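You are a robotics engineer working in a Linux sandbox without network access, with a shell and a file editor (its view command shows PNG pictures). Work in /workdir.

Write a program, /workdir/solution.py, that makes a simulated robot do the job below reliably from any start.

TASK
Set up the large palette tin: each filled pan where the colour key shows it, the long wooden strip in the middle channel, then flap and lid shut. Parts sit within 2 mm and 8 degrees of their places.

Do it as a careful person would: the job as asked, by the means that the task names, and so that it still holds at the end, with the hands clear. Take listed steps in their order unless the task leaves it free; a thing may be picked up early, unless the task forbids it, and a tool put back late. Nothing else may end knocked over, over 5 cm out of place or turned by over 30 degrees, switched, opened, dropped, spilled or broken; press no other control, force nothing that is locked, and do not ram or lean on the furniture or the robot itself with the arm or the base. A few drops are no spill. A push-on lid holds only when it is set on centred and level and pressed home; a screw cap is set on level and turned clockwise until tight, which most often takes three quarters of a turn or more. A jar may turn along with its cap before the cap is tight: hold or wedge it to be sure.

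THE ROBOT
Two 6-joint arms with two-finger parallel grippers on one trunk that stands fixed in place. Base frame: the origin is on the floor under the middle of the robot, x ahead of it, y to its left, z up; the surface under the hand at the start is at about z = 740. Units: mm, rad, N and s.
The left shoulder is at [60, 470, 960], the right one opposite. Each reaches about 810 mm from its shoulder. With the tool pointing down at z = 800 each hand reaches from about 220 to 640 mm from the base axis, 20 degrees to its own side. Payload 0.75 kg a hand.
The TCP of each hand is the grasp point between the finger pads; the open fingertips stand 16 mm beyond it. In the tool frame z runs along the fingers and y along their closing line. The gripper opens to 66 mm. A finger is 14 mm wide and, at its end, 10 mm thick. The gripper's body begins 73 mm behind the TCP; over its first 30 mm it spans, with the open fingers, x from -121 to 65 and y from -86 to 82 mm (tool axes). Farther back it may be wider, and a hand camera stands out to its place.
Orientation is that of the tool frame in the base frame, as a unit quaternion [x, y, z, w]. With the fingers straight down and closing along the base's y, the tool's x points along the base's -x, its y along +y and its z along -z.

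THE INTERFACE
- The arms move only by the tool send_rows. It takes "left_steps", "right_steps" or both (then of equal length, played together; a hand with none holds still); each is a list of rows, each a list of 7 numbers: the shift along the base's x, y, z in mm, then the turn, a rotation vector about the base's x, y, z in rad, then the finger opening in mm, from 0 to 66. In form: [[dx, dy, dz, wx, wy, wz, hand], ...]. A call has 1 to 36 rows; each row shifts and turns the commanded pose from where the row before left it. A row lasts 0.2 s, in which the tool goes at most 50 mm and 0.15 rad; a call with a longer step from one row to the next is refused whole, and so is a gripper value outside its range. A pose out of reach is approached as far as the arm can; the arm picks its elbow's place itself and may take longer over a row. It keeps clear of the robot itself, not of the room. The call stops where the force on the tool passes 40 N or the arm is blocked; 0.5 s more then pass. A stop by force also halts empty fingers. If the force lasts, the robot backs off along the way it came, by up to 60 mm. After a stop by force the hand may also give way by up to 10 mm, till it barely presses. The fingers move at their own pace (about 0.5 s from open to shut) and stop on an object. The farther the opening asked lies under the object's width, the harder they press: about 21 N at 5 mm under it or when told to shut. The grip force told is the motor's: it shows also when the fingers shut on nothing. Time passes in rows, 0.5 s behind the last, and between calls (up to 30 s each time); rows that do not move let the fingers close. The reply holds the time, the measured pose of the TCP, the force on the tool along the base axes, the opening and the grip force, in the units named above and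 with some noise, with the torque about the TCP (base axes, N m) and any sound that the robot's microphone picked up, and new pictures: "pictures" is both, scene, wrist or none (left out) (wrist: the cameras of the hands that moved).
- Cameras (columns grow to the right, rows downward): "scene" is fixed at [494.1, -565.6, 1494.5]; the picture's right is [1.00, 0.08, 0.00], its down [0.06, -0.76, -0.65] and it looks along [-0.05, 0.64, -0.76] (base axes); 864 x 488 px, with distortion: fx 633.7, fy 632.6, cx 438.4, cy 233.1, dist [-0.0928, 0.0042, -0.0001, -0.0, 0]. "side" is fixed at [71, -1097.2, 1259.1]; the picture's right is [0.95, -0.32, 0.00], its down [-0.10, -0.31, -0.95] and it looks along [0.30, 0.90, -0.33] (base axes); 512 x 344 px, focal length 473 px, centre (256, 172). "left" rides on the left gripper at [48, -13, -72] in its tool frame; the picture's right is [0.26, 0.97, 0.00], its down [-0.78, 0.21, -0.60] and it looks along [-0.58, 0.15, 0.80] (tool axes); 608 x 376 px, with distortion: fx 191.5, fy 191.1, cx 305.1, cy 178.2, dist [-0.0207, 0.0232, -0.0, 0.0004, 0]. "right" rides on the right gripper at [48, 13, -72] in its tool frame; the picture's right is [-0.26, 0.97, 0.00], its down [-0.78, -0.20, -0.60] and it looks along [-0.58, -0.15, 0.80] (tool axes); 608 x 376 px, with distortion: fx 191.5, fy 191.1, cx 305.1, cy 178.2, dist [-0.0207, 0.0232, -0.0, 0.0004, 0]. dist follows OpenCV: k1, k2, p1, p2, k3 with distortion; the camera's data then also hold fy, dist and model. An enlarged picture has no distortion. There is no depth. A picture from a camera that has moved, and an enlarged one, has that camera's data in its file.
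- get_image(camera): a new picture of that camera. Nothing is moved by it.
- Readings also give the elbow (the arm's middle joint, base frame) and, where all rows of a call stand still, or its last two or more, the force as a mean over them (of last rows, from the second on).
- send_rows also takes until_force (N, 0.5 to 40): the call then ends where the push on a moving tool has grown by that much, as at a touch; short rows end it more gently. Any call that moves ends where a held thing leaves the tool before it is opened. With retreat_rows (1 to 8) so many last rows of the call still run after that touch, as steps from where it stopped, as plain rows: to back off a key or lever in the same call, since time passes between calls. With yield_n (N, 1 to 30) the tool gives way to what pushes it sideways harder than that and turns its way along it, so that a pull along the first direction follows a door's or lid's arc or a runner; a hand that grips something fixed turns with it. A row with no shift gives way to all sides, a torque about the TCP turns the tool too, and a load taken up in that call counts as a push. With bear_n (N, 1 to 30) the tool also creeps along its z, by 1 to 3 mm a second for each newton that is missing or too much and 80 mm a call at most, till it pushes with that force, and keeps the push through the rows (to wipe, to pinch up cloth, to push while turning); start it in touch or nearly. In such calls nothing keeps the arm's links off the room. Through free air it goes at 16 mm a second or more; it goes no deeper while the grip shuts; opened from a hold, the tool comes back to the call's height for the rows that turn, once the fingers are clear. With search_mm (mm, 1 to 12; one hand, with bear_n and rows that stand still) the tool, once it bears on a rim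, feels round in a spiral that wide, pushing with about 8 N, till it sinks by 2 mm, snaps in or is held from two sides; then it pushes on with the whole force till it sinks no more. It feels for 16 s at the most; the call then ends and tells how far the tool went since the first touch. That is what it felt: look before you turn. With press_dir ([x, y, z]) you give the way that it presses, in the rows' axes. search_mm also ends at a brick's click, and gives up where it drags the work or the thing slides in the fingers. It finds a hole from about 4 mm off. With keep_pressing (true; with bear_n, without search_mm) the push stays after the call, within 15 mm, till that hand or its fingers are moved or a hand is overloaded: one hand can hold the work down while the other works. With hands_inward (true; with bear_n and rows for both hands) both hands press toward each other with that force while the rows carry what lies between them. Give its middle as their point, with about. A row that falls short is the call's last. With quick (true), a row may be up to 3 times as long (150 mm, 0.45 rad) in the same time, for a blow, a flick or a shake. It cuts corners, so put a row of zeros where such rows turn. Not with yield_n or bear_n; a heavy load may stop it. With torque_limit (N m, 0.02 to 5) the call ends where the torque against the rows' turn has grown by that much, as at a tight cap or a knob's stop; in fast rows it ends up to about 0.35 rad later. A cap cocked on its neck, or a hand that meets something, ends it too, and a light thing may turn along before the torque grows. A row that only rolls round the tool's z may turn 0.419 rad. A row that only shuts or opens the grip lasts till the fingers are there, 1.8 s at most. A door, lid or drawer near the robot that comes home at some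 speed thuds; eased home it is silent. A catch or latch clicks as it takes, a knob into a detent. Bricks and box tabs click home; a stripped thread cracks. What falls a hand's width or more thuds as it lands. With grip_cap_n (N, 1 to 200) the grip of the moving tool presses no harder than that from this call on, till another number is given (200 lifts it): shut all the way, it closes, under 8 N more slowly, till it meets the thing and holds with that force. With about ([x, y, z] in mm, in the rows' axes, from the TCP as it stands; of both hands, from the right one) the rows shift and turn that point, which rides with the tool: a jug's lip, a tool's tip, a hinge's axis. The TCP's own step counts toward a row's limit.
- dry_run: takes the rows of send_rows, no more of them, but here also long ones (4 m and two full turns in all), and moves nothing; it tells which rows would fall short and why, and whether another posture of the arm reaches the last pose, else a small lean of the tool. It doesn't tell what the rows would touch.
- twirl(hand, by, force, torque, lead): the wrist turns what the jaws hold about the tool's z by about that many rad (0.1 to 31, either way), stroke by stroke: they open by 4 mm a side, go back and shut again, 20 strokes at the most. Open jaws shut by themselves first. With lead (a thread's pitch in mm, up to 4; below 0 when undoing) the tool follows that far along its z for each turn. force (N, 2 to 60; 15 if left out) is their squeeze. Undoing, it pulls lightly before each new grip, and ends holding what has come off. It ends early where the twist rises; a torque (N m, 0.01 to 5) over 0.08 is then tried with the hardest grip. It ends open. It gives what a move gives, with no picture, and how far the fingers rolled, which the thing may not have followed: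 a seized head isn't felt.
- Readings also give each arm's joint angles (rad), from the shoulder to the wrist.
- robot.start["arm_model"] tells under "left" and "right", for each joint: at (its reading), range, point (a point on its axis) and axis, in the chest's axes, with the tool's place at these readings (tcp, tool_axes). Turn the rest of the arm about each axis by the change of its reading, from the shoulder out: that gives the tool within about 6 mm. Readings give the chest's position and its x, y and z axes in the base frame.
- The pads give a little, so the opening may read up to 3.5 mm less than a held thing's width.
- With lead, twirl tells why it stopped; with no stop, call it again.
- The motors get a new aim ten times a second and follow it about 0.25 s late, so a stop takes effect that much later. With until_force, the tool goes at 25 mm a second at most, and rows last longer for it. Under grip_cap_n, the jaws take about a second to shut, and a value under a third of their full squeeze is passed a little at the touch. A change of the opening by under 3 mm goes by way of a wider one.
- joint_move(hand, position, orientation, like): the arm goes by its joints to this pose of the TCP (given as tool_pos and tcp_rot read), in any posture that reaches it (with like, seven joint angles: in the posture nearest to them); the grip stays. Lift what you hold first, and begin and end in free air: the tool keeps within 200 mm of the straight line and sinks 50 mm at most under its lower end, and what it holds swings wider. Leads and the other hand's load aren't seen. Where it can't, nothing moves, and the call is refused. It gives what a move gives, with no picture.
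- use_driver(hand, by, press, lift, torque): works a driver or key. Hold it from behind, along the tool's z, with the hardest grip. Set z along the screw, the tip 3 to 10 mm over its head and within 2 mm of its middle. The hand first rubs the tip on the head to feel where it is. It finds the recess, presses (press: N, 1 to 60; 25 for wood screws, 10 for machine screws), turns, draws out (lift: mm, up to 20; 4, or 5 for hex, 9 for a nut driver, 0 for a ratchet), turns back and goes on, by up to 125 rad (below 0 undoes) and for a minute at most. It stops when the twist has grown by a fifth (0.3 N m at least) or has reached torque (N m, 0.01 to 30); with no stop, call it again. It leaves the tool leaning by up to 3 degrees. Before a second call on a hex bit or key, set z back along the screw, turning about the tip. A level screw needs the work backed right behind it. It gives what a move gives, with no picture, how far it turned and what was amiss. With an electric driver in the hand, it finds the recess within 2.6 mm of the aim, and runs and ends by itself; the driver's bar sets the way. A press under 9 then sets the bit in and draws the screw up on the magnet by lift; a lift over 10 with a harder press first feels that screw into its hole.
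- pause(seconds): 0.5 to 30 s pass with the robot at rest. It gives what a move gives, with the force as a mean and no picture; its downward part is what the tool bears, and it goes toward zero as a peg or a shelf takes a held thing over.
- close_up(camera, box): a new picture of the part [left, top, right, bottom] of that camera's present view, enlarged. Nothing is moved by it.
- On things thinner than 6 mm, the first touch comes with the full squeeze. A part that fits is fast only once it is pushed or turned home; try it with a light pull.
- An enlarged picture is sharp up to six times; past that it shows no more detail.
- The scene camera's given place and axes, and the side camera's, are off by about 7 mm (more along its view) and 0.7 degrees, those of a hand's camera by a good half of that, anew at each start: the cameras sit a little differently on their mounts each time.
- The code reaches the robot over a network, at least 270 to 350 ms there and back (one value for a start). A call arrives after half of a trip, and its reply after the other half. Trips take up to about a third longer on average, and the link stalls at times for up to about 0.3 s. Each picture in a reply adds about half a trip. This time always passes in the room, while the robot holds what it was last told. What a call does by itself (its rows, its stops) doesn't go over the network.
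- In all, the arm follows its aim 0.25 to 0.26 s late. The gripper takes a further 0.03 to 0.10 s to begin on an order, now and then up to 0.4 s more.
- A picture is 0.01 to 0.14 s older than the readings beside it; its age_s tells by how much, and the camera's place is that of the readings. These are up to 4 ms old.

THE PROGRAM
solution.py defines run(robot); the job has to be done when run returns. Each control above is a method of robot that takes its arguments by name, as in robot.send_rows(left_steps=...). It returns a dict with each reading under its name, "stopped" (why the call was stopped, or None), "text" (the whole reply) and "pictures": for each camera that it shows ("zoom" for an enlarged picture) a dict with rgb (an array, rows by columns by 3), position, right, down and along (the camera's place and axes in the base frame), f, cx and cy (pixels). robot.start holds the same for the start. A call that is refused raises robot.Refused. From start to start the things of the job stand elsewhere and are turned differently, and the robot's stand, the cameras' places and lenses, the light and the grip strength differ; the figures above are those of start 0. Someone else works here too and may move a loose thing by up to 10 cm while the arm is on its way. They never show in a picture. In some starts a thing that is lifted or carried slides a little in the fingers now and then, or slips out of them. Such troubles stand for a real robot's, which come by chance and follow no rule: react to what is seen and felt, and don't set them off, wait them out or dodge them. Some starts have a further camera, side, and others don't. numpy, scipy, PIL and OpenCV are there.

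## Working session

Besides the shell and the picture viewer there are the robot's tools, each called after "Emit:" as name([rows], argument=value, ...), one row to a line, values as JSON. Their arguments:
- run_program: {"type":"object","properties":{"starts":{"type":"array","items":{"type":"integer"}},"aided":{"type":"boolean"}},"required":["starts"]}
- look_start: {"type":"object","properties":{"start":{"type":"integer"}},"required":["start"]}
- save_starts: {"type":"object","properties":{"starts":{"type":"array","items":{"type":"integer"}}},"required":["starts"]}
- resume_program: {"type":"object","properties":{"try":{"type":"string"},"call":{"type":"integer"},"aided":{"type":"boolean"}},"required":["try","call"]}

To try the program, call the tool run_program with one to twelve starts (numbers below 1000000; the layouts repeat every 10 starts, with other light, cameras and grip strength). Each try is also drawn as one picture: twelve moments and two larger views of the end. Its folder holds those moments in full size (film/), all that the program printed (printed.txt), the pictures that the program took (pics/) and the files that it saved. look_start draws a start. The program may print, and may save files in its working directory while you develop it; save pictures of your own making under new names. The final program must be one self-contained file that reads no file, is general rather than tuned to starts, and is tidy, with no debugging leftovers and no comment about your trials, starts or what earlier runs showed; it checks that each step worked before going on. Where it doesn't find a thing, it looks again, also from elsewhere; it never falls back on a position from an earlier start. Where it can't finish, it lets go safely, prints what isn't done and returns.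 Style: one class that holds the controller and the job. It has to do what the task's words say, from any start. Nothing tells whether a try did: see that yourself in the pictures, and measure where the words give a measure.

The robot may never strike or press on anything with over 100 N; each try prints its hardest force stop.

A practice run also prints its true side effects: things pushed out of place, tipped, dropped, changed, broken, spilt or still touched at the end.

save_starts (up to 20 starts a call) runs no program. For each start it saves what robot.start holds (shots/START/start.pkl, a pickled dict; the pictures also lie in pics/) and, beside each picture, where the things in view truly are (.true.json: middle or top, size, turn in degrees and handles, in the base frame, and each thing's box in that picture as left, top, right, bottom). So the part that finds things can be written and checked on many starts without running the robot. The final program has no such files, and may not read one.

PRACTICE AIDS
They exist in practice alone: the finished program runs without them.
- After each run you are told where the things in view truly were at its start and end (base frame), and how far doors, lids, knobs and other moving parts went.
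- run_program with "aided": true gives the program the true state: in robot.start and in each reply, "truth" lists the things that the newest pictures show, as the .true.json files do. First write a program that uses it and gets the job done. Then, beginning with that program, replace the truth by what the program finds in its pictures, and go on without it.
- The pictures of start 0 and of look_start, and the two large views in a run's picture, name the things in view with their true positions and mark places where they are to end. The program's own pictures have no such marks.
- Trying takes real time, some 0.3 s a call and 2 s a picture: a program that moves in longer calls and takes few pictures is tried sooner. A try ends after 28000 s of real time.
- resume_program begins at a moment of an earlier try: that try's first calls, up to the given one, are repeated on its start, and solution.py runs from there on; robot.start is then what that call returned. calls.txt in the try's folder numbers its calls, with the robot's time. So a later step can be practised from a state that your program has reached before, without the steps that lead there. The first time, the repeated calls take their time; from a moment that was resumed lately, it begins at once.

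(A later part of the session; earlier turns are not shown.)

```bash
cd /workdir && sed -n 1,310p src/p3_models.py
```

```text
# The tin's frame: origin on the table under its middle, x toward the open lid, z up (mm).
FLOOR, RIM, PITCH, ROW = 2.3, 16.0, 21.53, 25.0
SLOTS = [flat_pose(x, k * PITCH, FLOOR, 0) for x in (-ROW, ROW) for k in range(3, -4, -1)]
SEATS = {**dict(enumerate(SLOTS)), "strip": flat_pose(0, 0, FLOOR, 0)}
SWATCHES = np.array([(x, k * 19.88, 8.2) for x in (89.25, 131.4) for k in range(3, -4, -1)])
# Half sizes of the loose parts. Their frames lie in the middle of their undersides, x across the tin.
PAN, STRIP, PART_HEIGHT = (15.0, 9.5), (7.5, 74.0), 10.0
# Hinged leaves as they lie open: hinge (x, z), the side they lie on, and the corners of their boxes.
LEAVES = {
    "flap": SimpleNamespace(hinge=(-49.0, 17.0), side=-1, low=(-145, -78.6, 16.2), high=(-49, 78.6, 17.3)),
    "lid": SimpleNamespace(hinge=(52.4, 16.0), side=1, low=(52.7, -83, 7.3), high=(157.6, 83, 16)),
}
# A leaf's angle is zero as it lies open; these are its angles standing by itself and lying shut.
UPRIGHT, SHUT = np.radians(96), np.pi
# The middle between the fingers' ends, in the tool frame: of the pads, which touch, and of the tips, which show.
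FINGERTIP, FINGER_POINT = np.array([0.3, 0.0, 15.4]), np.array([2.7, 0.0, 17.5])
PAD_HALF_WIDTH, PAD_THICKNESS = 7.0, 10.3
# A finger's sections: from and to how far behind its end, half its width and its thickness there.
FINGER_SECTIONS = ((0, 18, PAD_HALF_WIDTH, PAD_THICKNESS), (18, 36, 14, 16), (36, 60, 22, 26))


def swing(name, angle):
    """The motion, in the tin's frame, of a leaf that is raised by an angle from lying open."""
    leaf = LEAVES[name]
    hinge = pose(position=(leaf.hinge[0], 0, leaf.hinge[1]))
    return hinge @ pose(ry(-leaf.side * angle)) @ inverse(hinge)


def part_box(t, half):
    return t, np.array([-half[0], -half[1], 0]), np.array([*half, PART_HEIGHT])


def room_over(t, half, z):
    """The box over a part from this height up."""
    return t, np.array([-half[0], -half[1], z]), np.array([*half, 45])


def moved(t, boxes):
    return [(t @ box, low, high) for box, low, high in boxes]


def corners(box):
    t, low, high = box
    return apply(t, list(product(*zip(low, high))))


def distance_to(box, points):
    """How near the nearest of these points is to a box, along the box's axes."""
    t, low, high = box
    local = (points - t[:3, 3]) @ t[:3, :3]
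    return np.maximum(low - local, local - high).max(axis=1).min(initial=np.inf)


def separation(these, those):
    """How far the nearest of these boxes is from those, along the best parting axis; below zero they overlap."""
    def stacked(boxes):
        t, low, high = (np.array(column, float) for column in zip(*boxes))
        axes = t[:, :3, :3].transpose(0, 2, 1)
        return t[:, :3, 3] + np.einsum("ni,nij->nj", (low + high) / 2, axes), axes, (high - low) / 2

    (a, a_axes, a_half), (b, b_axes, b_half) = stacked(these), stacked(those)
    rough = (np.abs(a[:, None] - b) - np.einsum("ni,nij->nj", a_half, np.abs(a_axes))[:, None]
             - np.einsum("ni,nij->nj", b_half, np.abs(b_axes))).max(axis=2)
    i, j = np.nonzero(rough <= max(rough.min(), 12))
    crossed = np.cross(a_axes[i, :, None], b_axes[j, None]).reshape(-1, 9, 3)
    sizes = np.linalg.norm(crossed, axis=2, keepdims=True)
    ways = np.concatenate([a_axes[i], b_axes[j], np.where(sizes > 1e-6, crossed / (sizes + 1e-12), UP)], axis=1)
    spans = np.concatenate([a_axes[i] * a_half[i, :, None], b_axes[j] * b_half[j, :, None]], axis=1)
    gaps = np.abs(np.einsum("nki,ni->nk", ways, a[i] - b[j])) - np.abs(ways @ spans.transpose(0, 2, 1)).sum(axis=2)
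    return gaps.max(axis=1).min()


def body_model(step=3.0):
    """The edges of the tin's two ends, outside."""
    edges = np.concatenate([faced(outline(51.85, 83, 8, 16, step), 1), faced(outline(51.95, 83.1, 8, 15.75, step), -1)])
    return edges[np.abs(edges[:, 2, 1]) > 0.6]


def tray_model(step=3.0):
    """The edges inside the tin: its walls, the lid's hinge, and the feet of the ribs round the places."""
    walls = np.concatenate([faced(flipped(outline(50.3, 81.4, 6.1, 14.85, step)), -1),
                            faced(flipped(outline(49.9, 81.05, 6.1, 15.05, step)), 1)])
    rows = [walls[walls[:, 2, 0] > -0.6]]
    for s in (-1, 1):
        for y in (np.arange(6) - 2.5) * 23.88:
            rows.append(segment((52.33 + s * 1.12, y - 4, 16.1), (52.33 + s * 1.12, y + 4, 16.1), (s, 0, 0), step))
            rows.append(segment((52, y + s * 6.18, 16.1), (52.6, y + s * 6.18, 16.1), (0, s, 0), step))
        for x, y, _ in (slot[:3, 3] for slot in SLOTS):
            rib, rail, channel = y + s * 9.61, x + s * 15.07, np.sign(x) * 7.6
            rows.append(segment((x - 13, rib, 2.45), (x + 13, rib, 2.45), (0, -s, 0), step, (0, -s, 0)))
            rows.append(segment((rail, y - 8, 2.45), (rail, y + 8, 2.45), (-s, 0, 0), step, (-s, 0, 0)))
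            if s * x > 0:
                rows.append(segment((channel, y - 8, 2.45), (channel, y + 8, 2.45), (-s, 0, 0), step, (-s, 0, 0)))
    return np.concatenate(rows)


def leaf_models(step=3.0):
    """The edges of the leaves that can be told as they lie flat, by name and angle."""
    flap, shut = outline(48, 78.6, 8.8, 17.1, step, -97), outline(48, 78.6, 8.8, 17.9, step, -1)
    flap = [flap[flap[:, 0, 0] < -58]]
    for start, end in ((-69, -60), (-30, 30), (60, 69)):
        flap.append(segment((-48.9, start, 17.1), (-48.9, end, 17.1), (-1, 0, 0), step))
    lid = np.concatenate([faced(outline(52.5, 83.1, 8.4, 15.9, step, 105.15), 1),
                          faced(outline(52.65, 83.3, 8.4, 15, step, 105.15), -1)])
    lid = [lid[lid[:, 0, 0] > 55]]
    for s, (x, y, z) in product((-1, 1), SWATCHES):
        lid.append(segment((x + s * 12.5, y - 7, z), (x + s * 12.5, y + 7, z), (s, 0, 0), 2 * step))
        lid.append(segment((x - 10, y + s * 8.76, z), (x + 10, y + s * 8.76, z), (0, s, 0), 2 * step))
    shut = [shut[shut[:, 0, 0] > 42], faced(shut[np.abs(shut[:, 0, 0]) < 40], -1),
            segment((-51.9, -72, 16), (-51.9, 72, 16), (1, 0, 0), step)]
    return {("flap", 0.0): np.concatenate(flap), ("flap", SHUT): np.concatenate(shut), ("lid", 0.0): np.concatenate(lid)}


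def straight(edges):
    return edges[np.abs(edges[:, 2]).max(axis=1) > 0.99]


def pan_model(shaded=False, step=1.0):
    """A pan's edges: the outside of its white rim, and the inside against the paint.

    In the shade of the hand, its rim is darker than the side that shows.
    """
    near = faced(outline(15, 9.5, 1.5, 9.8, step), -1)
    return straight(np.concatenate([
        faced(outline(14.9, 9.4, 1.5, 10, step), 1), flipped(near) if shaded else near,
        faced(flipped(outline(13.75, 8.25, 1.2, 9.6, step)), -1),
        faced(flipped(outline(13.85, 8.35, 1.2, 10, step)), 1)]))


def strip_model():
    """The outline of the strip's top and the foot of the sides that show, more closely set along its ends."""
    sides, ends = (np.concatenate([outline(*STRIP, 0.8, 9.9, step), faced(outline(*STRIP, 0.8, 0.1, step), -1)])
                   for step in (2.0, 0.7))
    return np.concatenate([sides[np.abs(sides[:, 2, 0]) > 0.99], ends[np.abs(ends[:, 2, 1]) > 0.99]])


def box_model(half, taper=0.0):
    """The borders of the six faces of a part whose sides draw in by so much toward its bottom."""
    edges = []
    for quarters in ((0, 0, 0), (2, 0, 0), (1, 0, 0), (-1, 0, 0), (0, 1, 0), (0, -1, 0)):
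        turn = rot(np.multiply(quarters, np.pi / 2))
        x, y, z = (*half, PART_HEIGHT / 2) @ np.abs(turn)
        edges.append(placed(pose(turn, (0, 0, PART_HEIGHT / 2)), outline(x - 0.15, y - 0.15, 1.2, z - 0.15, 1.0)))
    edges = straight(np.concatenate(edges))
    edges[:, 0, :2] *= 1 - taper * (1 - edges[:, 0, 2:] / PART_HEIGHT) / half
    edges[:, 2:, 2] += taper / PART_HEIGHT * np.linalg.norm(edges[:, 2:, :2], axis=2) * (1, -1)
    return edges


def lying(half, turn):
    """The pose of a part that rests so turned, in the frame of the level spot under its middle."""
    height = np.abs(turn[2]) @ (*half, PART_HEIGHT / 2)
    return pose(turn, (0, 0, height)) @ pose(position=(0, 0, -PART_HEIGHT / 2))


def tumbled(t):
    """Whether a part at this pose lies on a side or on its face."""
    return t[2, 2] < 0.5


def finger_model(gap):
    """The open fingers' silhouettes as the hand's own camera sees them, in the tool frame."""
    rows = []
    for s in (-1, 1):
        def at(x, y, back):
            return FINGER_POINT + (x, s * (gap / 2 + 0.25 + y), -back)
        rows += [segment(at(5.37, 1.71, 1), at(9.74, 10.63, 22), (0, s, 0), 1.0),
                 segment(at(4.2, 0, 0), at(-4.2, 0, 0), (0, -s, 0), 0.8),
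                 segment(at(-5.37, 0.04, 1), at(-9.74, 0.88, 22), (0, -s, 0), 1.0)]
    return np.concatenate(rows)


def finger_points(gap, backs):
    """Corners of each finger's cross-sections at these distances from its end, in the tool frame."""
    return np.array([[FINGER_POINT + (x * min(5.2 + 0.3 * back, 22), s * (gap / 2 + y * (1.5 + 0.43 * back)), -back)
                      for back in backs for x in (-1, 1) for y in (0, 1)] for s in (-1, 1)])


def finger_boxes(t, gap):
    """The room that the fingers take up, with the tool at this pose."""
    return [(t, FINGERTIP + (-wide, gap / 2 if s > 0 else -gap / 2 - thick, -back),
             FINGERTIP + (wide, gap / 2 + thick if s > 0 else -gap / 2, -front))
            for front, back, wide, thick in FINGER_SECTIONS for s in (-1, 1)]


def tray(low, high, wall, floor):
    """The boxes of a tray's four walls and its floor."""
    (x, y, z), (u, v, w) = low, high
    return [(np.eye(4), np.array(a), np.array(b)) for a, b in (
        (low, (x + wall, v, w)), (low, (u, y + wall, w)), ((u - wall, y, z), high), ((x, v - wall, z), high),
        (low, (u, v, floor)))]


BODY_EDGES, TRAY_EDGES, LEAF_EDGES = body_model(), tray_model(), leaf_models()
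PART_EDGES, SHADED_PAN = {PAN: pan_model(), STRIP: strip_model()}, pan_model(shaded=True)
BOX_EDGES = {PAN: box_model(PAN, taper=0.8), STRIP: box_model(STRIP)}
# The wrong ways in which a part can lie, on its face first.
TUMBLES = {PAN: [lying(PAN, rot((a * np.pi / 2, 0, 0))) for a in (2, 1, -1)]
           + [lying(PAN, rz(np.pi / 2) @ ry(a * np.pi / 2)) for a in (1, -1)],
           STRIP: [lying(STRIP, ry(a * np.pi / 2)) for a in (2, 1)]}
RIMS = {half: np.concatenate([outline(*half, 0.5, z, 6)[:, 0] for z in (0, PART_HEIGHT)]) for half in (PAN, STRIP)}
TIN_BODY = (np.eye(4), np.array([-52, -83, 0]), np.array([52, 83, RIM]))
*TIN_WALLS, TIN_RIBS = tray(*TIN_BODY[1:], 2, 6.5)
LID_TRAY = tray(LEAVES["lid"].low, LEAVES["lid"].high, 1.5, 8.0)
# Points on the gripper's body: the finger rail, its housing, the camera, the box opposite to it, the wrist.
BODY = np.concatenate([segment((x, y * s, z), (u, v * s, w), UP, 11)[:, 0]
                       for s in (-1, 1) for (x, y, z), (u, v, w) in (
    ((24, 0, -73), (24, 90, -73)), ((-24, 0, -73), (-24, 90, -73)), ((-29, 85, -73), (29, 85, -73)),
    ((24, 85, -70), (24, 85, -105)), ((-24, 85, -70), (-24, 85, -105)), ((30, 55, -73), (37, 15, -73)),
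    ((-30, 55, -73), (-37, 15, -73)), ((46, 24, -60), (68, 24, -77)), ((50, 0, -63), (50, 24, -63)),
    ((64, 0, -74), (64, 24, -74)), ((64, 24, -74), (45, 45, -215)), ((-111, 24, -74), (-50, 20, -108)),
    ((-106, 0, -77), (-106, 24, -77)), ((-106, 24, -77), (-127, 24, -123)), ((-125, 24, -118), (-45, 45, -215)))])


def body_clear(t, boxes, margin=0):
    """Whether the gripper's body, with the tool at this pose, keeps off those of the boxes that stand up."""
    body = apply(t, BODY)
    return all(distance_to(box, body) > max(7, margin) for box in boxes if abs(box[0][2, 2]) < 0.95)


def cover(view, points, margin):
    """Mark the outline of these points as not to be measured."""
    p = in_camera(view, points)
    pixels = view.f * p[:, :2] / np.maximum(p[:, 2:], 1) + view.centre
    hull = cv2.convexHull(np.clip(pixels, -5000, 5000).round().astype(np.int32))
    cv2.fillConvexPoly(view.free, hull, 0)
    cv2.polylines(view.free, [hull], True, 0, max(1, round(2 * margin * view.f / 100)))


def top_view(view, z, centre, half, scale):
    """The picture laid out on a level plane (scale mm a pixel; x along columns, y along rows), and its mask."""
    steps = np.arange(-half, half + scale / 2, scale)
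    x, y = np.meshgrid(centre[0] + steps, centre[1] + steps)
    points = np.dstack([x, y, np.full_like(x, z)])
    shrink = scale * view.f / np.linalg.norm(view.camera[:3, 3] - (*centre[:2], z))
    image = cv2.GaussianBlur(view.rgb, (0, 0), 0.4 * shrink) if shrink > 1.5 else view.rgb
    return SimpleNamespace(rgb=sample(image, project(view, points)), valid=in_sight(view, points), x=x, y=y, z=z,
                           scale=scale)


def peaks(rating, count):
    """The rows and columns of the highest peaks above zero."""
    cells = np.argwhere((rating > 0) & (rating >= cv2.dilate(rating, np.ones((9, 9)))))
    return cells[np.argsort(-rating[tuple(cells.T)])[:count]]


def best_places(top, layers, score, angles, count, apart):
    """The best (score, level pose) of a pattern in a top view.

    score(band) rates every place, where band(layer, x, y, half_x, half_y) is the mean of a layer over a
    rectangle in the pattern's own frame.
    """
    size = top.x.shape[0]
    middle, found = (size - 1) / 2, []
    for angle in angles:
        warp = cv2.getRotationMatrix2D((middle, middle), np.degrees(angle), 1)
        turned = [cv2.warpAffine(layer.astype(np.float32), warp, (size, size)) for layer in layers]
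        means = {}

        def band(layer, x, y, half_x, half_y):
            key = (layer, 2 * round(half_x / top.scale) + 1, 2 * round(half_y / top.scale) + 1)
            if key not in means:
                means[key] = cv2.blur(turned[layer], key[1:], borderType=cv2.BORDER_CONSTANT)
            shift = np.float32([[1, 0, -x / top.scale], [0, 1, -y / top.scale]])
            return cv2.warpAffine(means[key], shift, (size, size))

        rating = score(band)
        for row, column in peaks(rating, count):
            offset = rz(angle) @ (column - middle, row - middle, 0) * top.scale
            found.append((rating[row, column], top.x.mean() + offset[0], top.y.mean() + offset[1], angle))
    kept = []
    for rating, x, y, angle in sorted(found, reverse=True):
        if len(kept) < count and all(np.hypot(x - t[0, 3], y - t[1, 3]) > apart for _, t in kept):
            kept.append((rating, flat_pose(x, y, top.z, angle)))
    return kept


def tin_places(top):
    """Likely places of the open tin: white flap, grey tray and the lid's two bands of colours."""
    pale = np.log(top.rgb.min(axis=2) + 20)
    colour = (top.rgb.max(axis=2) - top.rgb.min(axis=2)) / (top.rgb.max(axis=2) + 20)

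    def score(band):
        def mean(layer, *rectangle):
            return band(layer, *rectangle) / np.maximum(band(2, *rectangle), 0.05)
        flap, tray = (-97, 0, 42, 72), (0, 0, 46, 76)
        beside = [(-97, 90, 42, 6), (-97, -90, 42, 6), (-156, 0, 6, 72), (0, 94, 46, 6), (0, -94, 46, 6)]
        paint = mean(1, 89, 0, 9, 60) + mean(1, 131, 0, 9, 60) - 2 * mean(1, 110, 0, 4, 60)
        contrast = sum(band(2, *b) * (mean(0, *flap) - mean(0, *b) + mean(1, *b)) for b in beside) / 5
        seen = np.minimum(band(2, *flap), band(2, *tray)) > 0.3
        return seen * (contrast + band(2, 110, 0, 30, 60) * paint - 3 * mean(1, *flap) - mean(1, *tray)
                       + np.minimum(mean(0, *flap) - mean(0, *tray), 0.15))

    layers = [pale * top.valid, colour * top.valid, top.valid]
    return best_places(top, layers, score, np.radians(np.arange(0, 360, 6)), 5, 10)


def edge_places(view, t, edges, reach, turn):
    """The level poses, within a reach and a turn of the tin's pose t, at which its edges meet the most in a view."""
    eye, scale = view.camera[:3, 3], 1.2 + reach / 130
    top, span = top_view(view, t[2, 3] + RIM, t[:3, 3], 200 + reach, scale), round(reach / scale)
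    pale, valid = np.log(top.rgb.min(axis=2) + 20), cv2.erode(top.valid.astype(np.uint8), np.ones((3, 3)))
    slope_y, slope_x = np.gradient(cv2.GaussianBlur(pale, (0, 0), 0.6)) * valid
    turned = [t @ flat_pose(0, 0, 0, yaw) for yaw in np.arange(-turn, turn + 0.01, 0.022)]
    ratings = np.zeros((len(turned), 2 * span + 1, 2 * span + 1))
    for t, rating in zip(turned, ratings):
        points, _, bright, _ = placed(t, edges).transpose(1, 0, 2)
        points = eye + (points - eye) * (top.z - eye[2]) / (points[:, 2:] - eye[2])
```

```bash
cd /workdir && cat src/p4_motion.py
```

```text
def camera_pose(picture):
    """The camera's pose as the readings give it."""
    u, _, v = np.linalg.svd(np.array([picture["right"], picture["down"], picture["along"]], float).T)
    return pose(u @ v, picture["position"])


class PaletteJob:
    """Fills the palette tin and shuts it. Poses are true ones: readings corrected by the calibration."""

    def __init__(self, robot):
        self.robot = robot
        self.reading = robot.start
        chest = np.array(robot.start["chest position"], float)
        self.shoulder = {hand: chest + robot.start["arm_model"][hand]["point"][1] for hand in HANDS}
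        self.aim = {hand: self.read_pose(hand) for hand in HANDS}
        self.gap = {hand: OPEN for hand in HANDS}
        # How far each joint's command leads it while it moves backward and forward.
        self.lag = {hand: np.array([JOINT_SAG - JOINT_BAND, JOINT_SAG + JOINT_BAND]) for hand in HANDS}
        self.lens = {hand: robot.start["pictures"][hand] for hand in HANDS}
        self.nominal_mount = {hand: inverse(self.aim[hand]) @ camera_pose(self.lens[hand]) for hand in HANDS}
        # Calibration: joint offsets and camera mount of each arm, then x, y and yaw of each stand of the tin.
        self.state = np.zeros(24)
        self.doubt = np.diag(np.r_[ARM_DOUBT, ARM_DOUBT] ** 2)
        self.sightings = []
        self.card_foot = NEAREST_CARD
        self.angle = {name: 0.0 for name in LEAVES}
        self.key = {}
        self.ground = np.full(GROUND.shape, np.nan)
        self.bare = np.zeros(GROUND.shape[:2], bool)
        self.loose = []
        self.seated = {}
        self.held = {hand: None for hand in HANDS}
        self.attempts = Counter()
        self.clicked = False

    # ---- Where things are -------------------------------------------------------------------------

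    def read_pose(self, hand):
        return pose(Rotation.from_quat(self.reading[hand + "_tcp_rot"]).as_matrix(), self.reading[hand + "_tool_pos"])

    def motors(self, hand):
        return joints_for(self.shoulder[hand], self.read_pose(hand))

    @staticmethod
    def part(hand):
        """Where an arm's numbers lie in the calibration."""
        return np.arange(12) + 12 * HANDS.index(hand)

    def tool(self, hand, motors=None, state=None):
        state = self.state if state is None else state
        motors = self.motors(hand) if motors is None else motors
        return forward(self.shoulder[hand], motors + state[self.part(hand)[:6]])

    def motors_for(self, hand, t):
        return joints_for(self.shoulder[hand], t) - self.state[self.part(hand)[:6]]

    def mount(self, hand, state=None):
        numbers = (self.state if state is None else state)[self.part(hand)[6:]]
        return self.nominal_mount[hand] @ pose(rot(numbers[3:]), numbers[:3])

    def camera(self, hand, motors=None, state=None):
        return self.tool(hand, motors, state) @ self.mount(hand, state)

    @property
    def stands(self):
        """In how many places the tin has been seen to stand."""
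        return (len(self.state) - 24) // 3

    def tin(self, state=None, stand=-1):
        x, y, yaw = (self.state if state is None else state)[24:].reshape(-1, 3)[stand]
        return flat_pose(x, y, TABLE, yaw)

    def leaf_box(self, name, angle=None):
        """A leaf's box in the tin's frame."""
        leaf = LEAVES[name]
        return swing(name, self.angle[name] if angle is None else angle), np.array(leaf.low), np.array(leaf.high)

    def tin_boxes(self):
        """The tin's walls, its leaves and the parts seated in it, in its frame."""
        lid = [(swing("lid", self.angle["lid"]), low, high) for _, low, high in LID_TRAY]
        seated = [part_box(SEATS[place], thing.half) for place, thing in self.seated.items()]
        return TIN_WALLS + [self.leaf_box("flap")] + lid + seated

    def obstacles(self, without=None):
        boxes = moved(self.tin(), self.tin_boxes() + [TIN_RIBS]) if self.stands else []
        return boxes + [part_box(thing.pose, thing.half) for thing in self.loose if thing is not without]

    def in_tin(self, t, margin=0):
        """Whether a pose lies over the tin's tray or its open lid."""
        x, y, _ = apply(inverse(self.tin()), t[:3, 3])
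        return abs(y) < 83 + margin and -52 - margin < x < 158 + margin

    def nearest(self, point):
        """The hand that is best placed to reach a point."""
        return min(HANDS, key=lambda hand: np.linalg.norm(point - self.shoulder[hand]) + 40 * self.parked(hand))

    def parked(self, hand):
        return np.linalg.norm(self.tool(hand)[:3, 3] - PARKED[hand][:3, 3]) < 40

    def bearing(self, hand, point):
        """The heading from a hand's shoulder to a point."""
        return np.arctan2(*(point - self.shoulder[hand])[1::-1])

    # ---- What the arms can do ---------------------------------------------------------------------

    def reachable(self, hand, t):
        return in_range(self.motors_for(hand, t))

    def room_clear(self, t, gap, lowest=BODY_HEIGHT):
        """Whether a hand at this pose keeps off the table, the robot's deck and the standing colour key."""
        body = apply(t, BODY)
        x, _, z = np.vstack([body, apply(t, finger_points(gap, (0, 60)).reshape(-1, 3))]).T
        return (body[:, 2].min() > TABLE + lowest
                and not np.any((x < DECK[0]) & (z < DECK[1]))
                and np.all(x < self.card_foot + CARD_LEAN * (z - TABLE) - 8))

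    @staticmethod
    def things_clear(t, gap, boxes, margin, load=None):
        """Whether the hand, and the part that it holds, keep a margin from these boxes."""
        moving = finger_boxes(t, gap) + ([part_box(t @ load.hold, load.half)] if load else [])
        return not boxes or (separation(moving, boxes) >= margin and body_clear(t, boxes, margin))

    def line(self, hand, start, end, step=28.0):
        """Poses from start to end: the wrist goes straight, and the TCP's height changes evenly."""
        shoulder = self.shoulder[hand]
        a, b = joints_for(shoulder, start), joints_for(shoulder, end)
        wrists = [t[:3, 3] - HAND * t[:3, 2] for t in (start, end)]

        def at(u):
            t = forward(shoulder, a + u * (b - a))
            t[:3, 3] = (1 - u) * wrists[0] + u * wrists[1] + HAND * t[:3, 2]
            t[2, 3] = (1 - u) * start[2, 3] + u * end[2, 3]
            return t

        probes = [at(u) for u in np.linspace(0, 1, 7)]
        steps = np.array([difference(q, p) for p, q in zip(probes, probes[1:])])
        count = 6 * max(np.linalg.norm(steps[:, :3], axis=1).max() / step,
                        np.linalg.norm(steps[:, 3:], axis=1).max() / 0.135)
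        count = max(1, int(np.ceil(count)))
        return [at(u) for u in np.arange(1, count + 1) / count]

    def route(self, hand, end):
        """Poses that take the hand up, across and down to a pose; None if no way is found."""
        start, load, boxes = self.tool(hand), self.held[hand], self.obstacles()
        gap = max(self.gap[hand], self.reading[hand + "_finger_gap"])
        if np.abs(difference(end, start) * (1, 1, 0, 80, 80, 80)).max() < 8:
            return self.line(hand, start, end, 12) if self.reachable(hand, end) else None

        def raised(t, z):
            return shifted(t, (0, 0, max(0.0, z - t[2, 3])))

        def drawn_in(t, amount):
            toward = unit((np.array([330.0, self.shoulder[hand][1] * 0.4, t[2, 3]]) - t[:3, 3]) + 1e-6)
            return shifted(t, amount * toward)

        for height, inward in ((0, 0), (12, 0), (6, 40), (12, 90), (45, 0), (45, 90), (90, 0), (90, 90), (140, 150)):
            a, b = raised(start, CROSSING + height), raised(end, CROSSING + height)
            stops = [a, drawn_in(a, inward), drawn_in(b, inward), b] if inward else [a, b]
            across = [t for p, q in zip(stops, stops[1:]) for t in self.line(hand, p, q, 20)]
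            if all(self.reachable(hand, t) for t in across + [end]) and all(
                    self.room_clear(t, gap) and self.things_clear(t, gap, boxes, 18, load) for t in across[:-1]):
                stops = [start] + stops + [end]
                return [t for p, q in zip(stops, stops[1:]) if np.abs(difference(q, p)).max() > 1e-3
                        for t in self.line(hand, p, q, 28 if np.hypot(*(q - p)[:2, 3]) > 1 else 14)]
        return None

    # ---- Moving -----------------------------------------------------------------------------------

    def anchor(self, hand, t):
        """Set the commanded pose outright, so that later rows start from a known pose."""
        self.reading = self.robot.joint_move(hand=hand, position=t[:3, 3].tolist(),
                                             orientation=Rotation.from_matrix(t[:3, :3]).as_quat().tolist())
        self.aim[hand] = t

    def command(self, hand, aims, gaps=(), **options):
        """Play these commanded joint angles (and gaps), a row each. Returns whether the call ran to its end."""
        rows = []
        for index, aim in enumerate(aims):
            self.gap[hand] = gaps[index] if index < len(gaps) else self.gap[hand]
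            t = forward(self.shoulder[hand], aim)
            step = difference(t, self.aim[hand])
            count = int(max(np.linalg.norm(step[:3]) / 49, np.linalg.norm(step[3:]) / 0.148)) + 1
            rows += [[*(step / count), float(self.gap[hand])]] * count
            self.aim[hand] = t
        for first in range(0, len(rows), 36):
            self.reading = self.robot.send_rows(**{hand + "_steps": rows[first:first + 36]}, **options)
            self.clicked = self.clicked or "click" in self.reading["text"]
            if self.reading["stopped"] or "out of reach" in self.reading["text"]:
                self.aim[hand] = self.read_pose(hand)
                self.reading = self.robot.send_rows(**{hand + "_steps": [[0, 0, 12, 0, 0, 0, self.gap[hand]]] * 3})
                self.anchor(hand, self.read_pose(hand))
                return False
        return True

    def commanded(self, hand):
        return joints_for(self.shoulder[hand], self.aim[hand])

    def follow(self, hand, path, rest=1, gaps=()):
        """Take the joints along a path, each commanded ahead by its friction and sag."""
        previous = self.motors(hand)
        lead = self.commanded(hand) - previous
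        backward, ahead = self.lag[hand]
        aims, way = [], np.zeros(6)
        for q in path:
            moving = np.abs(q - previous) > 5e-4
            way = np.where(moving, q - previous, way)
            wanted = np.where(moving, np.where(q > previous, ahead, backward), lead)
            if not aims and np.abs(wanted - lead).max() > 0.012:
                aims.append(previous + lead + 0.75 * (wanted - lead))
            lead, previous = wanted, q
            aims.append(q + lead)
        done = self.command(hand, aims + aims[-1:] * rest, [self.gap[hand]] * (len(aims) - len(path)) + list(gaps))
        if done and len(path) > 2:
            lead, last = self.commanded(hand) - self.motors(hand), path[-1] - path[-3]
            for side, sign in enumerate((-1, 1)):
                clear = (sign * last > 0.008) & (np.abs(lead - self.lag[hand][side]) < 0.02)
                self.lag[hand][side] += 0.2 * clear * (lead - self.lag[hand][side])
        return done

    def go(self, hand, end, step=28.0, rest=1):
        """Move straight to a pose."""
        return self.follow(hand, [self.motors_for(hand, t) for t in self.line(hand, self.tool(hand), end, step)], rest)

    def travel(self, hand, end):
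        """Move to a pose round what is in the way."""
        other = HANDS[1 - HANDS.index(hand)]
        if not self.parked(other):
            self.park(other)
        path = self.route(hand, end)
        return path is not None and self.follow(hand, [self.motors_for(hand, t) for t in path], rest=2)

    def park(self, hand):
        path = self.route(hand, PARKED[hand])
        if path is None or not self.follow(hand, [self.motors_for(hand, t) for t in path]):
            raise RuntimeError(f"the {hand} hand found no clear way back")

    def set_gap(self, hand, gap, **options):
        self.gap[hand] = gap
        self.command(hand, [self.commanded(hand)] * 2, **options)
        return self.reading[hand + "_finger_gap"]

    def settle(self, hand, target, points, tolerance, tries=14):
        """Bring points of the tool to where the target pose has them, within (level, height) tolerances.

        The joints stick and slip, so the same short approach from above is repeated until one ends well.
        """
        goal = self.motors_for(hand, target)
        downward = goal - self.motors_for(hand, shifted(target, (0, 0, 5)))
        run = RUN_UP * np.r_[1, 1, 1, np.where(downward[3:] < 0, -1, 1)]
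        backward, ahead = self.lag[hand]
        coming, going = np.where(run > 0, ahead, backward), np.where(run > 0, backward, ahead)
        for attempt in range(tries):
            start = goal - run + going
            if not self.command(hand, [start, start] + [goal - u * run + coming for u in (0.7, 0.42, 0.18, 0, 0, 0)]):
                return False
            miss = np.atleast_2d(apply(self.tool(hand), points) - apply(target, points))
            ease = 1 + max(0, attempt - 5) / 6
            if np.all(np.c_[np.hypot(*miss.T[:2]), np.abs(miss[:, 2])] < ease * np.array(tolerance)):
                return True
            coming = coming + (goal - self.motors(hand)) / (attempt + 1.6)
        return False

    def sink(self, hand, point, depth):
        """After settle, lower a point of the tool a short way, moving as few joints as can be."""
        t, origins, axes = arm_frames(self.shoulder[hand], self.motors(hand) + self.state[self.part(hand)[:6]])
        used = [1, 3, 4, 5]
        jacobian = np.c_[np.cross(axes, apply(t, point) - origins), 25 * axes][used].T
        change = np.zeros(6)
        change[used] = np.linalg.lstsq(jacobian, (0, 0, -depth, 0, 0, 0), rcond=None)[0]
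        start, count = self.commanded(hand), max(2, round(depth / 2.5))
        return self.command(hand, [start + change * min(1, k / count) for k in range(1, count + 3)])
```

```bash
cd /workdir && cat src/p5_seeing.py
```

```text
    # ---- Looking and calibrating ------------------------------------------------------------------

    def view_of(self, hand, points, margin=1.5):
        """An enlarged picture round these points from a hand's camera, with the fingers masked by a margin."""
        lens, camera = self.lens[hand], self.camera(hand)
        local = apply(inverse(camera), points)
        flat = local[:, :2] / np.maximum(local[:, 2:], 20)
        off_axis = np.minimum(np.sum(flat ** 2, axis=1, keepdims=True), 2.5)
        flat *= 1 + lens["dist"][0] * off_axis + lens["dist"][1] * off_axis ** 2
        pixels, size = lens["f"] * flat + (lens["cx"], lens["cy"]), np.array(lens["rgb"].shape[1::-1])
        lowest = 0.6 if margin else 0.74
        low, high = np.clip([pixels.min(axis=0), pixels.max(axis=0)], 0, size * (1, lowest))
        half = size * np.clip(((high - low) / size).max() / 2, 1 / 12, lowest / 2 + 0.02)
        middle = np.clip((low + high) / 2, half, size - half)
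        box = np.r_[middle - half, middle + half].round().astype(int).tolist()
        view = make_view(self.robot.close_up(camera=hand, box=box)["pictures"]["zoom"], camera)
        view.hand, view.motors = hand, self.motors(hand)
        for backs in ((0, 50), (50, 80)) if margin else ():
            for finger in finger_points(self.reading[hand + "_finger_gap"], backs):
                cover(view, apply(self.tool(hand), finger), margin)
        return view

    def look_from(self, hand, point, distance, heading, lean=0.0, unlike=()):
        """Take a hand's camera to see a point, as nearly from this distance, heading and lean as it can.

        The line of sight is to differ from those of the views in unlike.
        """
        options = product((1, 1.25, 1.6), (0, 0.3, -0.3, 0.6, -0.6, 1, -1, 1.6, -1.6), np.arange(-3, 7) * 0.14)
        boxes, mount = self.obstacles(), self.mount(hand)
        for far, turn, tip in sorted(options, key=lambda o: 2 * o[0] + abs(o[1]) + 1.5 * abs(o[2] - lean)):
            axes = tool_axes(heading + turn, tip)
            t = pose(axes, point - axes @ apply(mount, far * distance * SIGHT))
            sight = unit(point - (t @ mount)[:3, 3])
            if (all(sight @ unit(point - view.camera[:3, 3]) < 0.88 for view in unlike)
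                    and t[2, 3] > HOVER - 5 and self.reachable(hand, t) and self.room_clear(t, OPEN)
                    and self.things_clear(t, OPEN, boxes, 14, self.held[hand]) and self.travel(hand, t)):
                return True
        return False

    def sighting(self, view, fit, predict, wobble):
        """A fitted pose in the camera's frame, with predict(state) for what the calibration makes of it."""
        return SimpleNamespace(pose=inverse(view.camera) @ fit.pose, predict=predict,
                               used=np.r_[self.part(view.hand), np.arange(24, len(self.state))[-3:]],
                               noise=fit_noise(fit, view, wobble))

    def weigh(self, sighting):
        """How the prediction misses a sighting, in its axes, and how that changes with the calibration."""
        def miss(state):
            t = inverse(sighting.pose) @ sighting.predict(state)
            return np.r_[t[:3, 3], rotvec(t)]

        now, slope = miss(self.state), np.zeros((6, len(self.state)))
        for i in sighting.used:
            slope[:, i] = (miss(self.state + 1e-5 * (np.arange(len(self.state)) == i)) - now) / 1e-5
        return now, slope

    def unsure(self, predict):
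        """The doubt (mm and rad, its own axes) in a pose that the calibration predicts."""
        _, slope = self.weigh(SimpleNamespace(pose=predict(self.state), predict=predict, used=range(len(self.state))))
        return np.sqrt(np.diag(slope @ self.doubt @ slope.T))

    def surprise(self, sighting):
        miss, slope = self.weigh(sighting)
        return miss @ np.linalg.solve(slope @ self.doubt @ slope.T + sighting.noise, miss)

    def learn(self, sighting):
        """Fit the calibration anew to its first and its latest sightings."""
        self.sightings.append(sighting)
        del self.sightings[20:-20]
        prior = np.r_[ARM_DOUBT, ARM_DOUBT, np.tile((1e4, 1e4, 1e2), self.stands)] ** -2
        for _ in range(8):
            information, pull = np.diag(prior), -prior * self.state
            for seen in self.sightings:
                miss, slope = self.weigh(seen)
                weight = np.linalg.inv(seen.noise)
                weight /= 1 + miss @ weight @ miss / 40
                information += slope.T @ weight @ slope
                pull -= slope.T @ weight @ miss
            self.doubt = np.linalg.inv(information)
            self.state = self.state + self.doubt @ pull
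            if pull @ self.doubt @ pull < 2:
                break

    def find_fingers(self, hand):
        """Calibrate where the hand's camera sits, from the fingers' outlines. Returns whether they showed."""
        edges = finger_model(self.reading[hand + "_finger_gap"])
        view = self.view_of(hand, square(self.tool(hand) @ pose(position=(0, 0, 8)), 22, 50), margin=0)
        guess = view.camera @ inverse(self.nominal_mount[hand])
        fit = max((fit_pose([view], lambda eye: edges, guess @ pose(position=shift), ARM_DOUBT[6:],
                            (5, 3, 1.5, 0.7, 0.5), "lit") for shift in product((0, -6, 6), repeat=3)),
                  key=lambda fit: fit.count)
        if fit.share > 0.78:
            self.learn(self.sighting(view, fit, lambda state: inverse(self.mount(hand, state)), 0.3 * WOBBLE))
        return fit.share > 0.78

    # ---- Seeing the tin ---------------------------------------------------------------------------

    def tray_edges(self):
        """The edges inside the tin, with those of the pans seated there."""
        pans = [placed(thing.seat, PART_EDGES[PAN][::3]) for thing in self.seated.values() if thing.half == PAN]
        return np.concatenate([TRAY_EDGES, *pans])

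    def tin_edges(self):
        """A function that gives the tin's edges that show from an eye, as its leaves and its filling now are."""
        edges = [BODY_EDGES] + [LEAF_EDGES[leaf] for leaf in self.angle.items() if leaf in LEAF_EDGES]
        edges = np.concatenate(edges if self.angle["flap"] else edges + [self.tray_edges()])
        boxes = [(t, low + 0.5, high - (0.5, 0.5, 1)) for t, low, high in self.tin_boxes()]
        return lambda eye: showing(edges, eye, boxes)

    def fit_tin(self, view, guess, spread, reach, turn):
        """Fit the tin from a guess, trying places within a reach and a turn of that unless it fits well."""
        edges = self.tin_edges()
        fit = fit_pose([view], edges, guess, spread, (2, 1, 0.6))
        if fit.share > 0.92:
            return fit
        places = edge_places(view, guess, edges(apply(inverse(guess), view.camera[:3, 3])), reach, turn)
        return best_fit([fit] + [fit_pose([view], edges, t, spread, (3, 2, 1, 0.6)) for t in places])

    def search_tin(self, view):
        """Fit the open tin wherever it is in the view, however badly the camera is placed; None if it isn't there."""
        eye, ray, spread = view.camera[:3, 3], view.camera[:3, :3] @ SIGHT, (25, 25, 15, 0.06, 0.06, 0.15)
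        top = top_view(view, TABLE + 12, eye + ray * (TABLE - eye[2]) / ray[2], 330, 3.0)
        outer, fits = np.concatenate([BODY_EDGES, LEAF_EDGES["flap", 0.0], LEAF_EDGES["lid", 0.0]]), []
        for _, t in tin_places(top):
            t = fit_pose([view], lambda eye: showing(outer, eye), shifted(t, -12 * UP), spread, (12, 8, 5, 3)).pose
            fits.append(fit_pose([view], self.tin_edges(), t, spread, (2, 1, 0.6)))
        fit = fits and self.fit_tin(view, best_fit(fits).pose, spread, 25, 0.05)
        return fit if fits and fit.share > 0.75 and fit.count > 200 else None

    def see_tin(self, view, search=False):
        """The tin's pose as this view gives it, or None. The calibration learns from it."""
        def predictor(stand):
            return lambda state: inverse(self.camera(view.hand, view.motors, state)) @ self.tin(state, stand)

        def credible(fit):
            count, share = (60, 0.62) if np.abs(fit.pose - self.tin())[:2, 3].max() < 9 else (130, 0.76)
            return fit.count >= count and fit.share >= share + 0.1 * (fit.count < 100)

        fit = None
        if self.stands:
            spread = self.unsure(predictor(-1)) + (4, 4, 0.8, 0.004, 0.004, 0.04)
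            scopes = ((28, 0.155), (130, 0.35))[:1 + search]
            fit = next(filter(credible, (self.fit_tin(view, self.tin(), spread, *scope) for scope in scopes)), None)
        if search and (fit is None or fit.share < 0.8) and not any(self.angle.values()):
            fit = max(filter(None, (fit, self.search_tin(view))), key=lambda fit: fit.score, default=None)
        if fit is None:
            return None
        if not self.stands or self.surprise(self.sighting(view, fit, predictor(-1), WOBBLE)) > 40:
            self.state = np.r_[self.state, fit.pose[:2, 3], yaw_of(fit.pose)]
        sighting = self.sighting(view, fit, predictor(self.stands - 1), WOBBLE)
        self.learn(sighting)
        view.camera = self.camera(view.hand, view.motors)
        return view.camera @ sighting.pose

    def inward(self, hand):
        """The heading from a hand's own side of the table to the other."""
        return -np.sign(self.shoulder[hand][1]) * np.pi / 2

    def find_tin(self, hand):
        """Look over the table from one place after another till the tin is found."""
        middle = self.tin()[:3, 3] if self.stands else np.array([420.0, 0.0, TABLE])
        side = np.sign(self.shoulder[hand][1])
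        for turn, (x, y) in product((1, 0.4), ((0, 0), (0, 100), (0, -100), (0, 200), (-60, 50), (60, -50))):
            point = middle + (x, side * y, 0)
            if self.look_from(hand, point, 350, turn * self.inward(hand)):
                view = self.view_of(hand, square(pose(position=point), 240, 150), margin=4)
                if self.see_tin(view, search=True) is not None:
                    return
        raise RuntimeError("the tin was not found")

    def calibrate(self, hand):
        """Find the arm's and its camera's true geometry by looking at the tin from all round."""
        self.find_tin(hand)
        placed_fingers, inward = self.find_fingers(hand), self.inward(hand)
        for distance, turn, lean in ((290, 0, 0.1), (250, -1, -0.3), (210, 0.5, 0.6), (190, 1, 0), (160, 1, 0.45)):
            tin = self.tin()
            if self.look_from(hand, tin[:3, 3], distance, turn * inward, lean):
                if self.see_tin(self.view_of(hand, square(tin, 110, 100), margin=3), search=True) is None:
                    self.find_tin(hand)
                placed_fingers = placed_fingers or self.find_fingers(hand)
        if not placed_fingers:
            raise RuntimeError(f"the {hand} hand's fingers could not be made out in its camera")

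    def read_key(self):
        """Read the colours from the key inside the lid."""
        for turn in (0, 0.4, -0.4, 1.0):
            card = self.tin() @ pose(position=SWATCHES.mean(axis=0))
            hand = self.nearest(card[:3, 3])
            if self.look_from(hand, card[:3, 3], 270, wrap(yaw_of(card), np.pi) + turn, 0.1):
                view = self.view_of(hand, square(card, 75, 95))
                tin = self.see_tin(view)
                if tin is None:
                    self.find_tin(hand)
                    continue
                for place, swatch in enumerate(SWATCHES):
                    colour, white = (colour_at(view, tin @ pose(position=swatch - (x, 0, 0)), 7, 5) for x in (0, 20))
                    if colour is not None and white is not None:
                        self.key[place] = tint(colour, white)
            if len(self.key) == len(SLOTS):
                return
        raise RuntimeError("the colour key could not be read")

    # ---- Seeing the parts -------------------------------------------------------------------------

    def parts_in(self, view, half, centre, half_size):
        """The parts of a size that lie on the table round a point, as this view shows them."""
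        top, found = top_view(view, TABLE + PART_HEIGHT, centre, half_size, 0.7 if half == PAN else 1.5), []
        for rating, t in pan_places(top) if half == PAN else strip_places(top):
            if rating > 0.28 and not self.in_tin(t, 4):
                fit = fit_part([view], half, shifted(t, (0, 0, -PART_HEIGHT)), (3, 3, 1.5, 0.006, 0.006, 0.12),
                               (3, 3, 2), moved(self.tin(), self.tin_boxes()))
                colour = pan_tint(view, fit.pose) if half == PAN else 0
                if fit.share > 0.42 and colour is not None:
                    found.append(SimpleNamespace(pose=flat_pose(*fit.pose[:2, 3], TABLE, yaw_of(fit.pose)), half=half,
                                                 tint=colour, rating=rating, place="strip" if half == STRIP else None))
        return found

    def note(self, found):
        """Add what was found with bare table round it to the loose parts, each part as it showed best."""
        def on_bare(thing):
            ring = outline(thing.half[0] + 12, thing.half[1] + 12, 10, 0, 5)[:, 0]
            return np.mean(self.room_round(apply(thing.pose, ring)) > 1)

        for new in sorted(found, key=lambda thing: -thing.rating * on_bare(thing)):
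            if new.half == STRIP:
                again = self.known("strip")
            else:
                again = any(old.half == PAN and np.hypot(*(old.pose - new.pose)[:2, 3]) < 16 for old in self.loose)
            if not again and on_bare(new) > 0.12 and new.pose[0, 3] < self.card_foot:
                self.loose.append(new)

    def known(self, place):
        return place in self.seated or any(thing.place == place for thing in self.loose)

    def scan(self, hand, point, heading, distance=330):
        """Look at a stretch of the table and note its colours. Returns the parts that show on it."""
        if not self.look_from(hand, point, distance, heading):
            return []
        reach = distance / 330
        view = self.view_of(hand, square(flat_pose(*point, heading), 75 * reach, 130 * reach))
        self.see_tin(view)
        pans = self.parts_in(view, PAN, point, 175 * reach)
        for box in moved(self.tin(), [TIN_BODY, *map(self.leaf_box, LEAVES)]):
            cover(view, corners(box), 0)
        seen = cv2.erode(in_sight(view, GROUND).astype(np.uint8), np.ones((3, 3))) > 0
        self.ground[seen] = sample(cv2.GaussianBlur(view.rgb, (0, 0), 2), project(view, GROUND))[seen]
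        return pans + self.parts_in(view, STRIP, point, 240 * reach)

    def survey(self, lanes=(115,)):
        """Look over the table afresh, along lanes at these distances on either side of the tin."""
        hands = sorted(HANDS, key=self.parked)
        self.find_tin(hands[0])
        self.loose, self.ground[:] = [thing for thing in self.loose if not on_table(thing.pose)], np.nan
        tin, found = self.tin(), []
        for hand, lane, x in product(hands, lanes, (275, 385, 495, 605)):
            side = np.sign(self.shoulder[hand][1])
            found += self.scan(hand, np.array([x, tin[1, 3] + side * lane, TABLE]), -0.26 * side)
        for point in apply(tin, [(-100, -40, 0), (-100, 40, 0)]) if self.angle["flap"] else ():
            found += self.scan(self.nearest(point), point, yaw_of(tin), 240)
        self.map_table()
        self.note(found)
        self.assign()

    def map_table(self):
        """Mark where the table is bare, and find the foot of the standing key behind it."""
        shade = np.log(self.ground + 10)
        hue = shade - shade.mean(axis=2, keepdims=True)
        x, y, _ = np.moveaxis(apply(inverse(self.tin()), GROUND), 2, 0)
        beside = (np.abs(x) < 130) & (np.abs(np.abs(y) - 130) < 35)
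        self.bare = np.linalg.norm(hue - np.nanmedian(hue[beside], axis=0), axis=2) < 0.1
        share = self.bare[np.abs(GROUND[:, 0, 1] - self.tin()[1, 3]) < 170].mean(axis=0)
        self.card_foot = max(GROUND[0, share > 0.25, 0].max(initial=0), NEAREST_CARD - 30)

    def white_spots(self):
        """Where the map of the table has something white and as small as a pan, yet no part is known."""
        pale = np.nan_to_num(self.ground).min(axis=2)
        white = (pale > 1.4 * np.median(pale[self.bare])) & (pale > 0.75 * self.ground.max(axis=2))
        count, labels = cv2.connectedComponents(white.astype(np.uint8))
        spots = [GROUND[labels == k].mean(axis=0) for k in range(1, count) if 8 < np.sum(labels == k) < 90]
        ring = outline(32, 32, 31, 0, 5)[:, 0]
        return [spot for spot in spots if np.mean(self.room_round(spot + ring) > 1) > 0.4
                and all(np.linalg.norm(spot - thing.pose[:3, 3]) > 22 for thing in self.loose)]

    def assign(self):
        """Give each loose pan the open place whose colour on the key suits it, if one does."""
        pans = [thing for thing in self.loose if thing.half == PAN]
        places = [place for place in self.key if place not in self.seated]
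        cost = np.array([np.linalg.norm(pan.tint - self.key[place]) for pan in pans for place in places])
        cost = np.minimum(cost, SAME_TINT).reshape(len(pans), len(places))
        for pan in pans:
            pan.place = None
        for row, column in zip(*linear_sum_assignment(cost)):
            if cost[row, column] < SAME_TINT:
                pans[row].place = places[column]

    def two_views(self, hand, point, half_size):
        """Views of a point from above and from aslant. In the tin, only those that it shows in, and placed by it."""
        views, bearing, inside = [], self.bearing(hand, point), self.in_tin(pose(position=point))
        across = bearing + wrap(yaw_of(self.tin()) - bearing, np.pi)
        for heading, lean in ((bearing, 0.0), (across, 0.6), (bearing + 0.6, 0.3), (bearing - 0.6, 0.3)):
            if len(views) < 2 and self.look_from(hand, point, 115 + 0.9 * half_size, heading, lean, views):
                view = self.view_of(hand, square(pose(position=point), half_size, half_size))
                view.tin = self.see_tin(view)
                if view.tin is not None or not inside:
                    views.append(view)
        for view in views if inside else ():
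            view.camera = self.tin() @ inverse(view.tin) @ view.camera
        return views

    def fit_seated(self, views, thing):
        """Fit a part as lying flat in its place."""
        return fit_part(views, thing.half, self.seat(thing.place), (1, 1, 0.05, 0.001, 0.001, 0.03), (2, 1, 0.5),
                        self.obstacles(without=thing) if thing.half == STRIP else ())

    def guesses(self, view, thing, point):
        """Poses from which to fit a part that lies round a point, maybe raised and tilted by what is under it."""
        eye, top = view.camera[:3, 3], top_view(view, point[2], point, 60 + thing.half[1], 1.0)
        if thing.half == PAN:
            taken = [self.seat(place) for place in self.seated] + [other.pose for other in self.loose]
            rims = [place for place in pan_places(top) if all(np.hypot(*(place[1] - t)[:2, 3]) > 6 for t in taken)]
            places, tilts = paint_places(top, thing.tint) + rims[:3], (0.25, 0.2)
        else:
            places, tilts = strip_places(top), (0.05, 0.2)
            for x, y in product((0, 3, -3), (3, -3, 8, -8)) if self.in_tin(pose(position=point)) else ():
                yield self.seat("strip") @ pose(rot((0.035 * np.sign(y), 0, 0)), (x, y, 2.7 + abs(x)))
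        for (_, t), z, tilt in product(places, (11, 16, 21, 27), ((0, 0), (1, 0), (-1, 0), (0, 1), (0, -1))):
            t = shifted(t, (eye - t[:3, 3]) * (TABLE + z - t[2, 3]) / (eye[2] - t[2, 3]))
            yield t @ pose(rot(np.r_[np.multiply(tilt, tilts), 0])) @ pose(position=(0, 0, -PART_HEIGHT))

    def locate(self, hand, thing, point):
        """Find a part near a point, however it lies, and note it as seated or loose. Returns whether it showed."""
        def like_it(fit):
            return (resembles(views[0], fit, thing) and colour_at(views[0], shifted(fit.pose, 10 * UP), 7, 7) is not None
                    and separation([part_box(shifted(fit.pose, 3 * UP), thing.half)], boxes) > -4)

        point = np.array([*point[:2], TABLE + 14])
        views, boxes = self.two_views(hand, point, 45 + 0.6 * thing.half[1]), self.obstacles(without=thing)
        if not views:
            return False
        fits = [self.fit_seated(views, thing)]
        fits[0].score *= 1.15
        if fits[0].share < 0.85 or not like_it(fits[0]):
            fits += [fit_part(views, thing.half, guess, (3, 3, 3, 0.2, 0.2, 0.15), (3, 2, 1, 0.5), boxes)
                     for guess in self.guesses(views[0], thing, point)]
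        fit = next(filter(like_it, sorted(fits, key=lambda fit: -fit.score)), None)
        if not self.in_tin(pose(position=point), -20) and (fit is None or fit.share < 0.75):
            t = fit_tumbled(views, thing, point, boxes)
            if t is not None and (fit is None or t[2, 2] > -0.5):
                thing.pose = t
                self.loose.append(thing)
                return True
        if fit is None:
            return False
        thing.pose, flat = fit.pose, flat_pose(*fit.pose[:2, 3], TABLE, yaw_of(fit.pose))
        alone = separation([room_over(flat, thing.half, 0)], boxes) > 2
        if not self.in_tin(flat) and (alone or (fit.pose[2, 3] < TABLE + 6 and fit.pose[2, 2] > 0.98)):
            thing.pose = flat
        if self.sits(thing):
            thing.seat = inverse(self.tin()) @ thing.pose
            self.seated[thing.place] = thing
        else:
            self.loose.append(thing)
        return True

    def off_seat(self, thing):
        """A part's pose relative to its seat."""
        return max(both_ways(inverse(self.seat(thing.place)) @ thing.pose), key=lambda t: t[0, 0])

    def sits(self, thing):
        t = self.off_seat(thing)
        return np.abs(t[:2, 3]).max() < 2 and apply(t, RIMS[thing.half])[:, 2].max() < PART_HEIGHT + 2.2
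```

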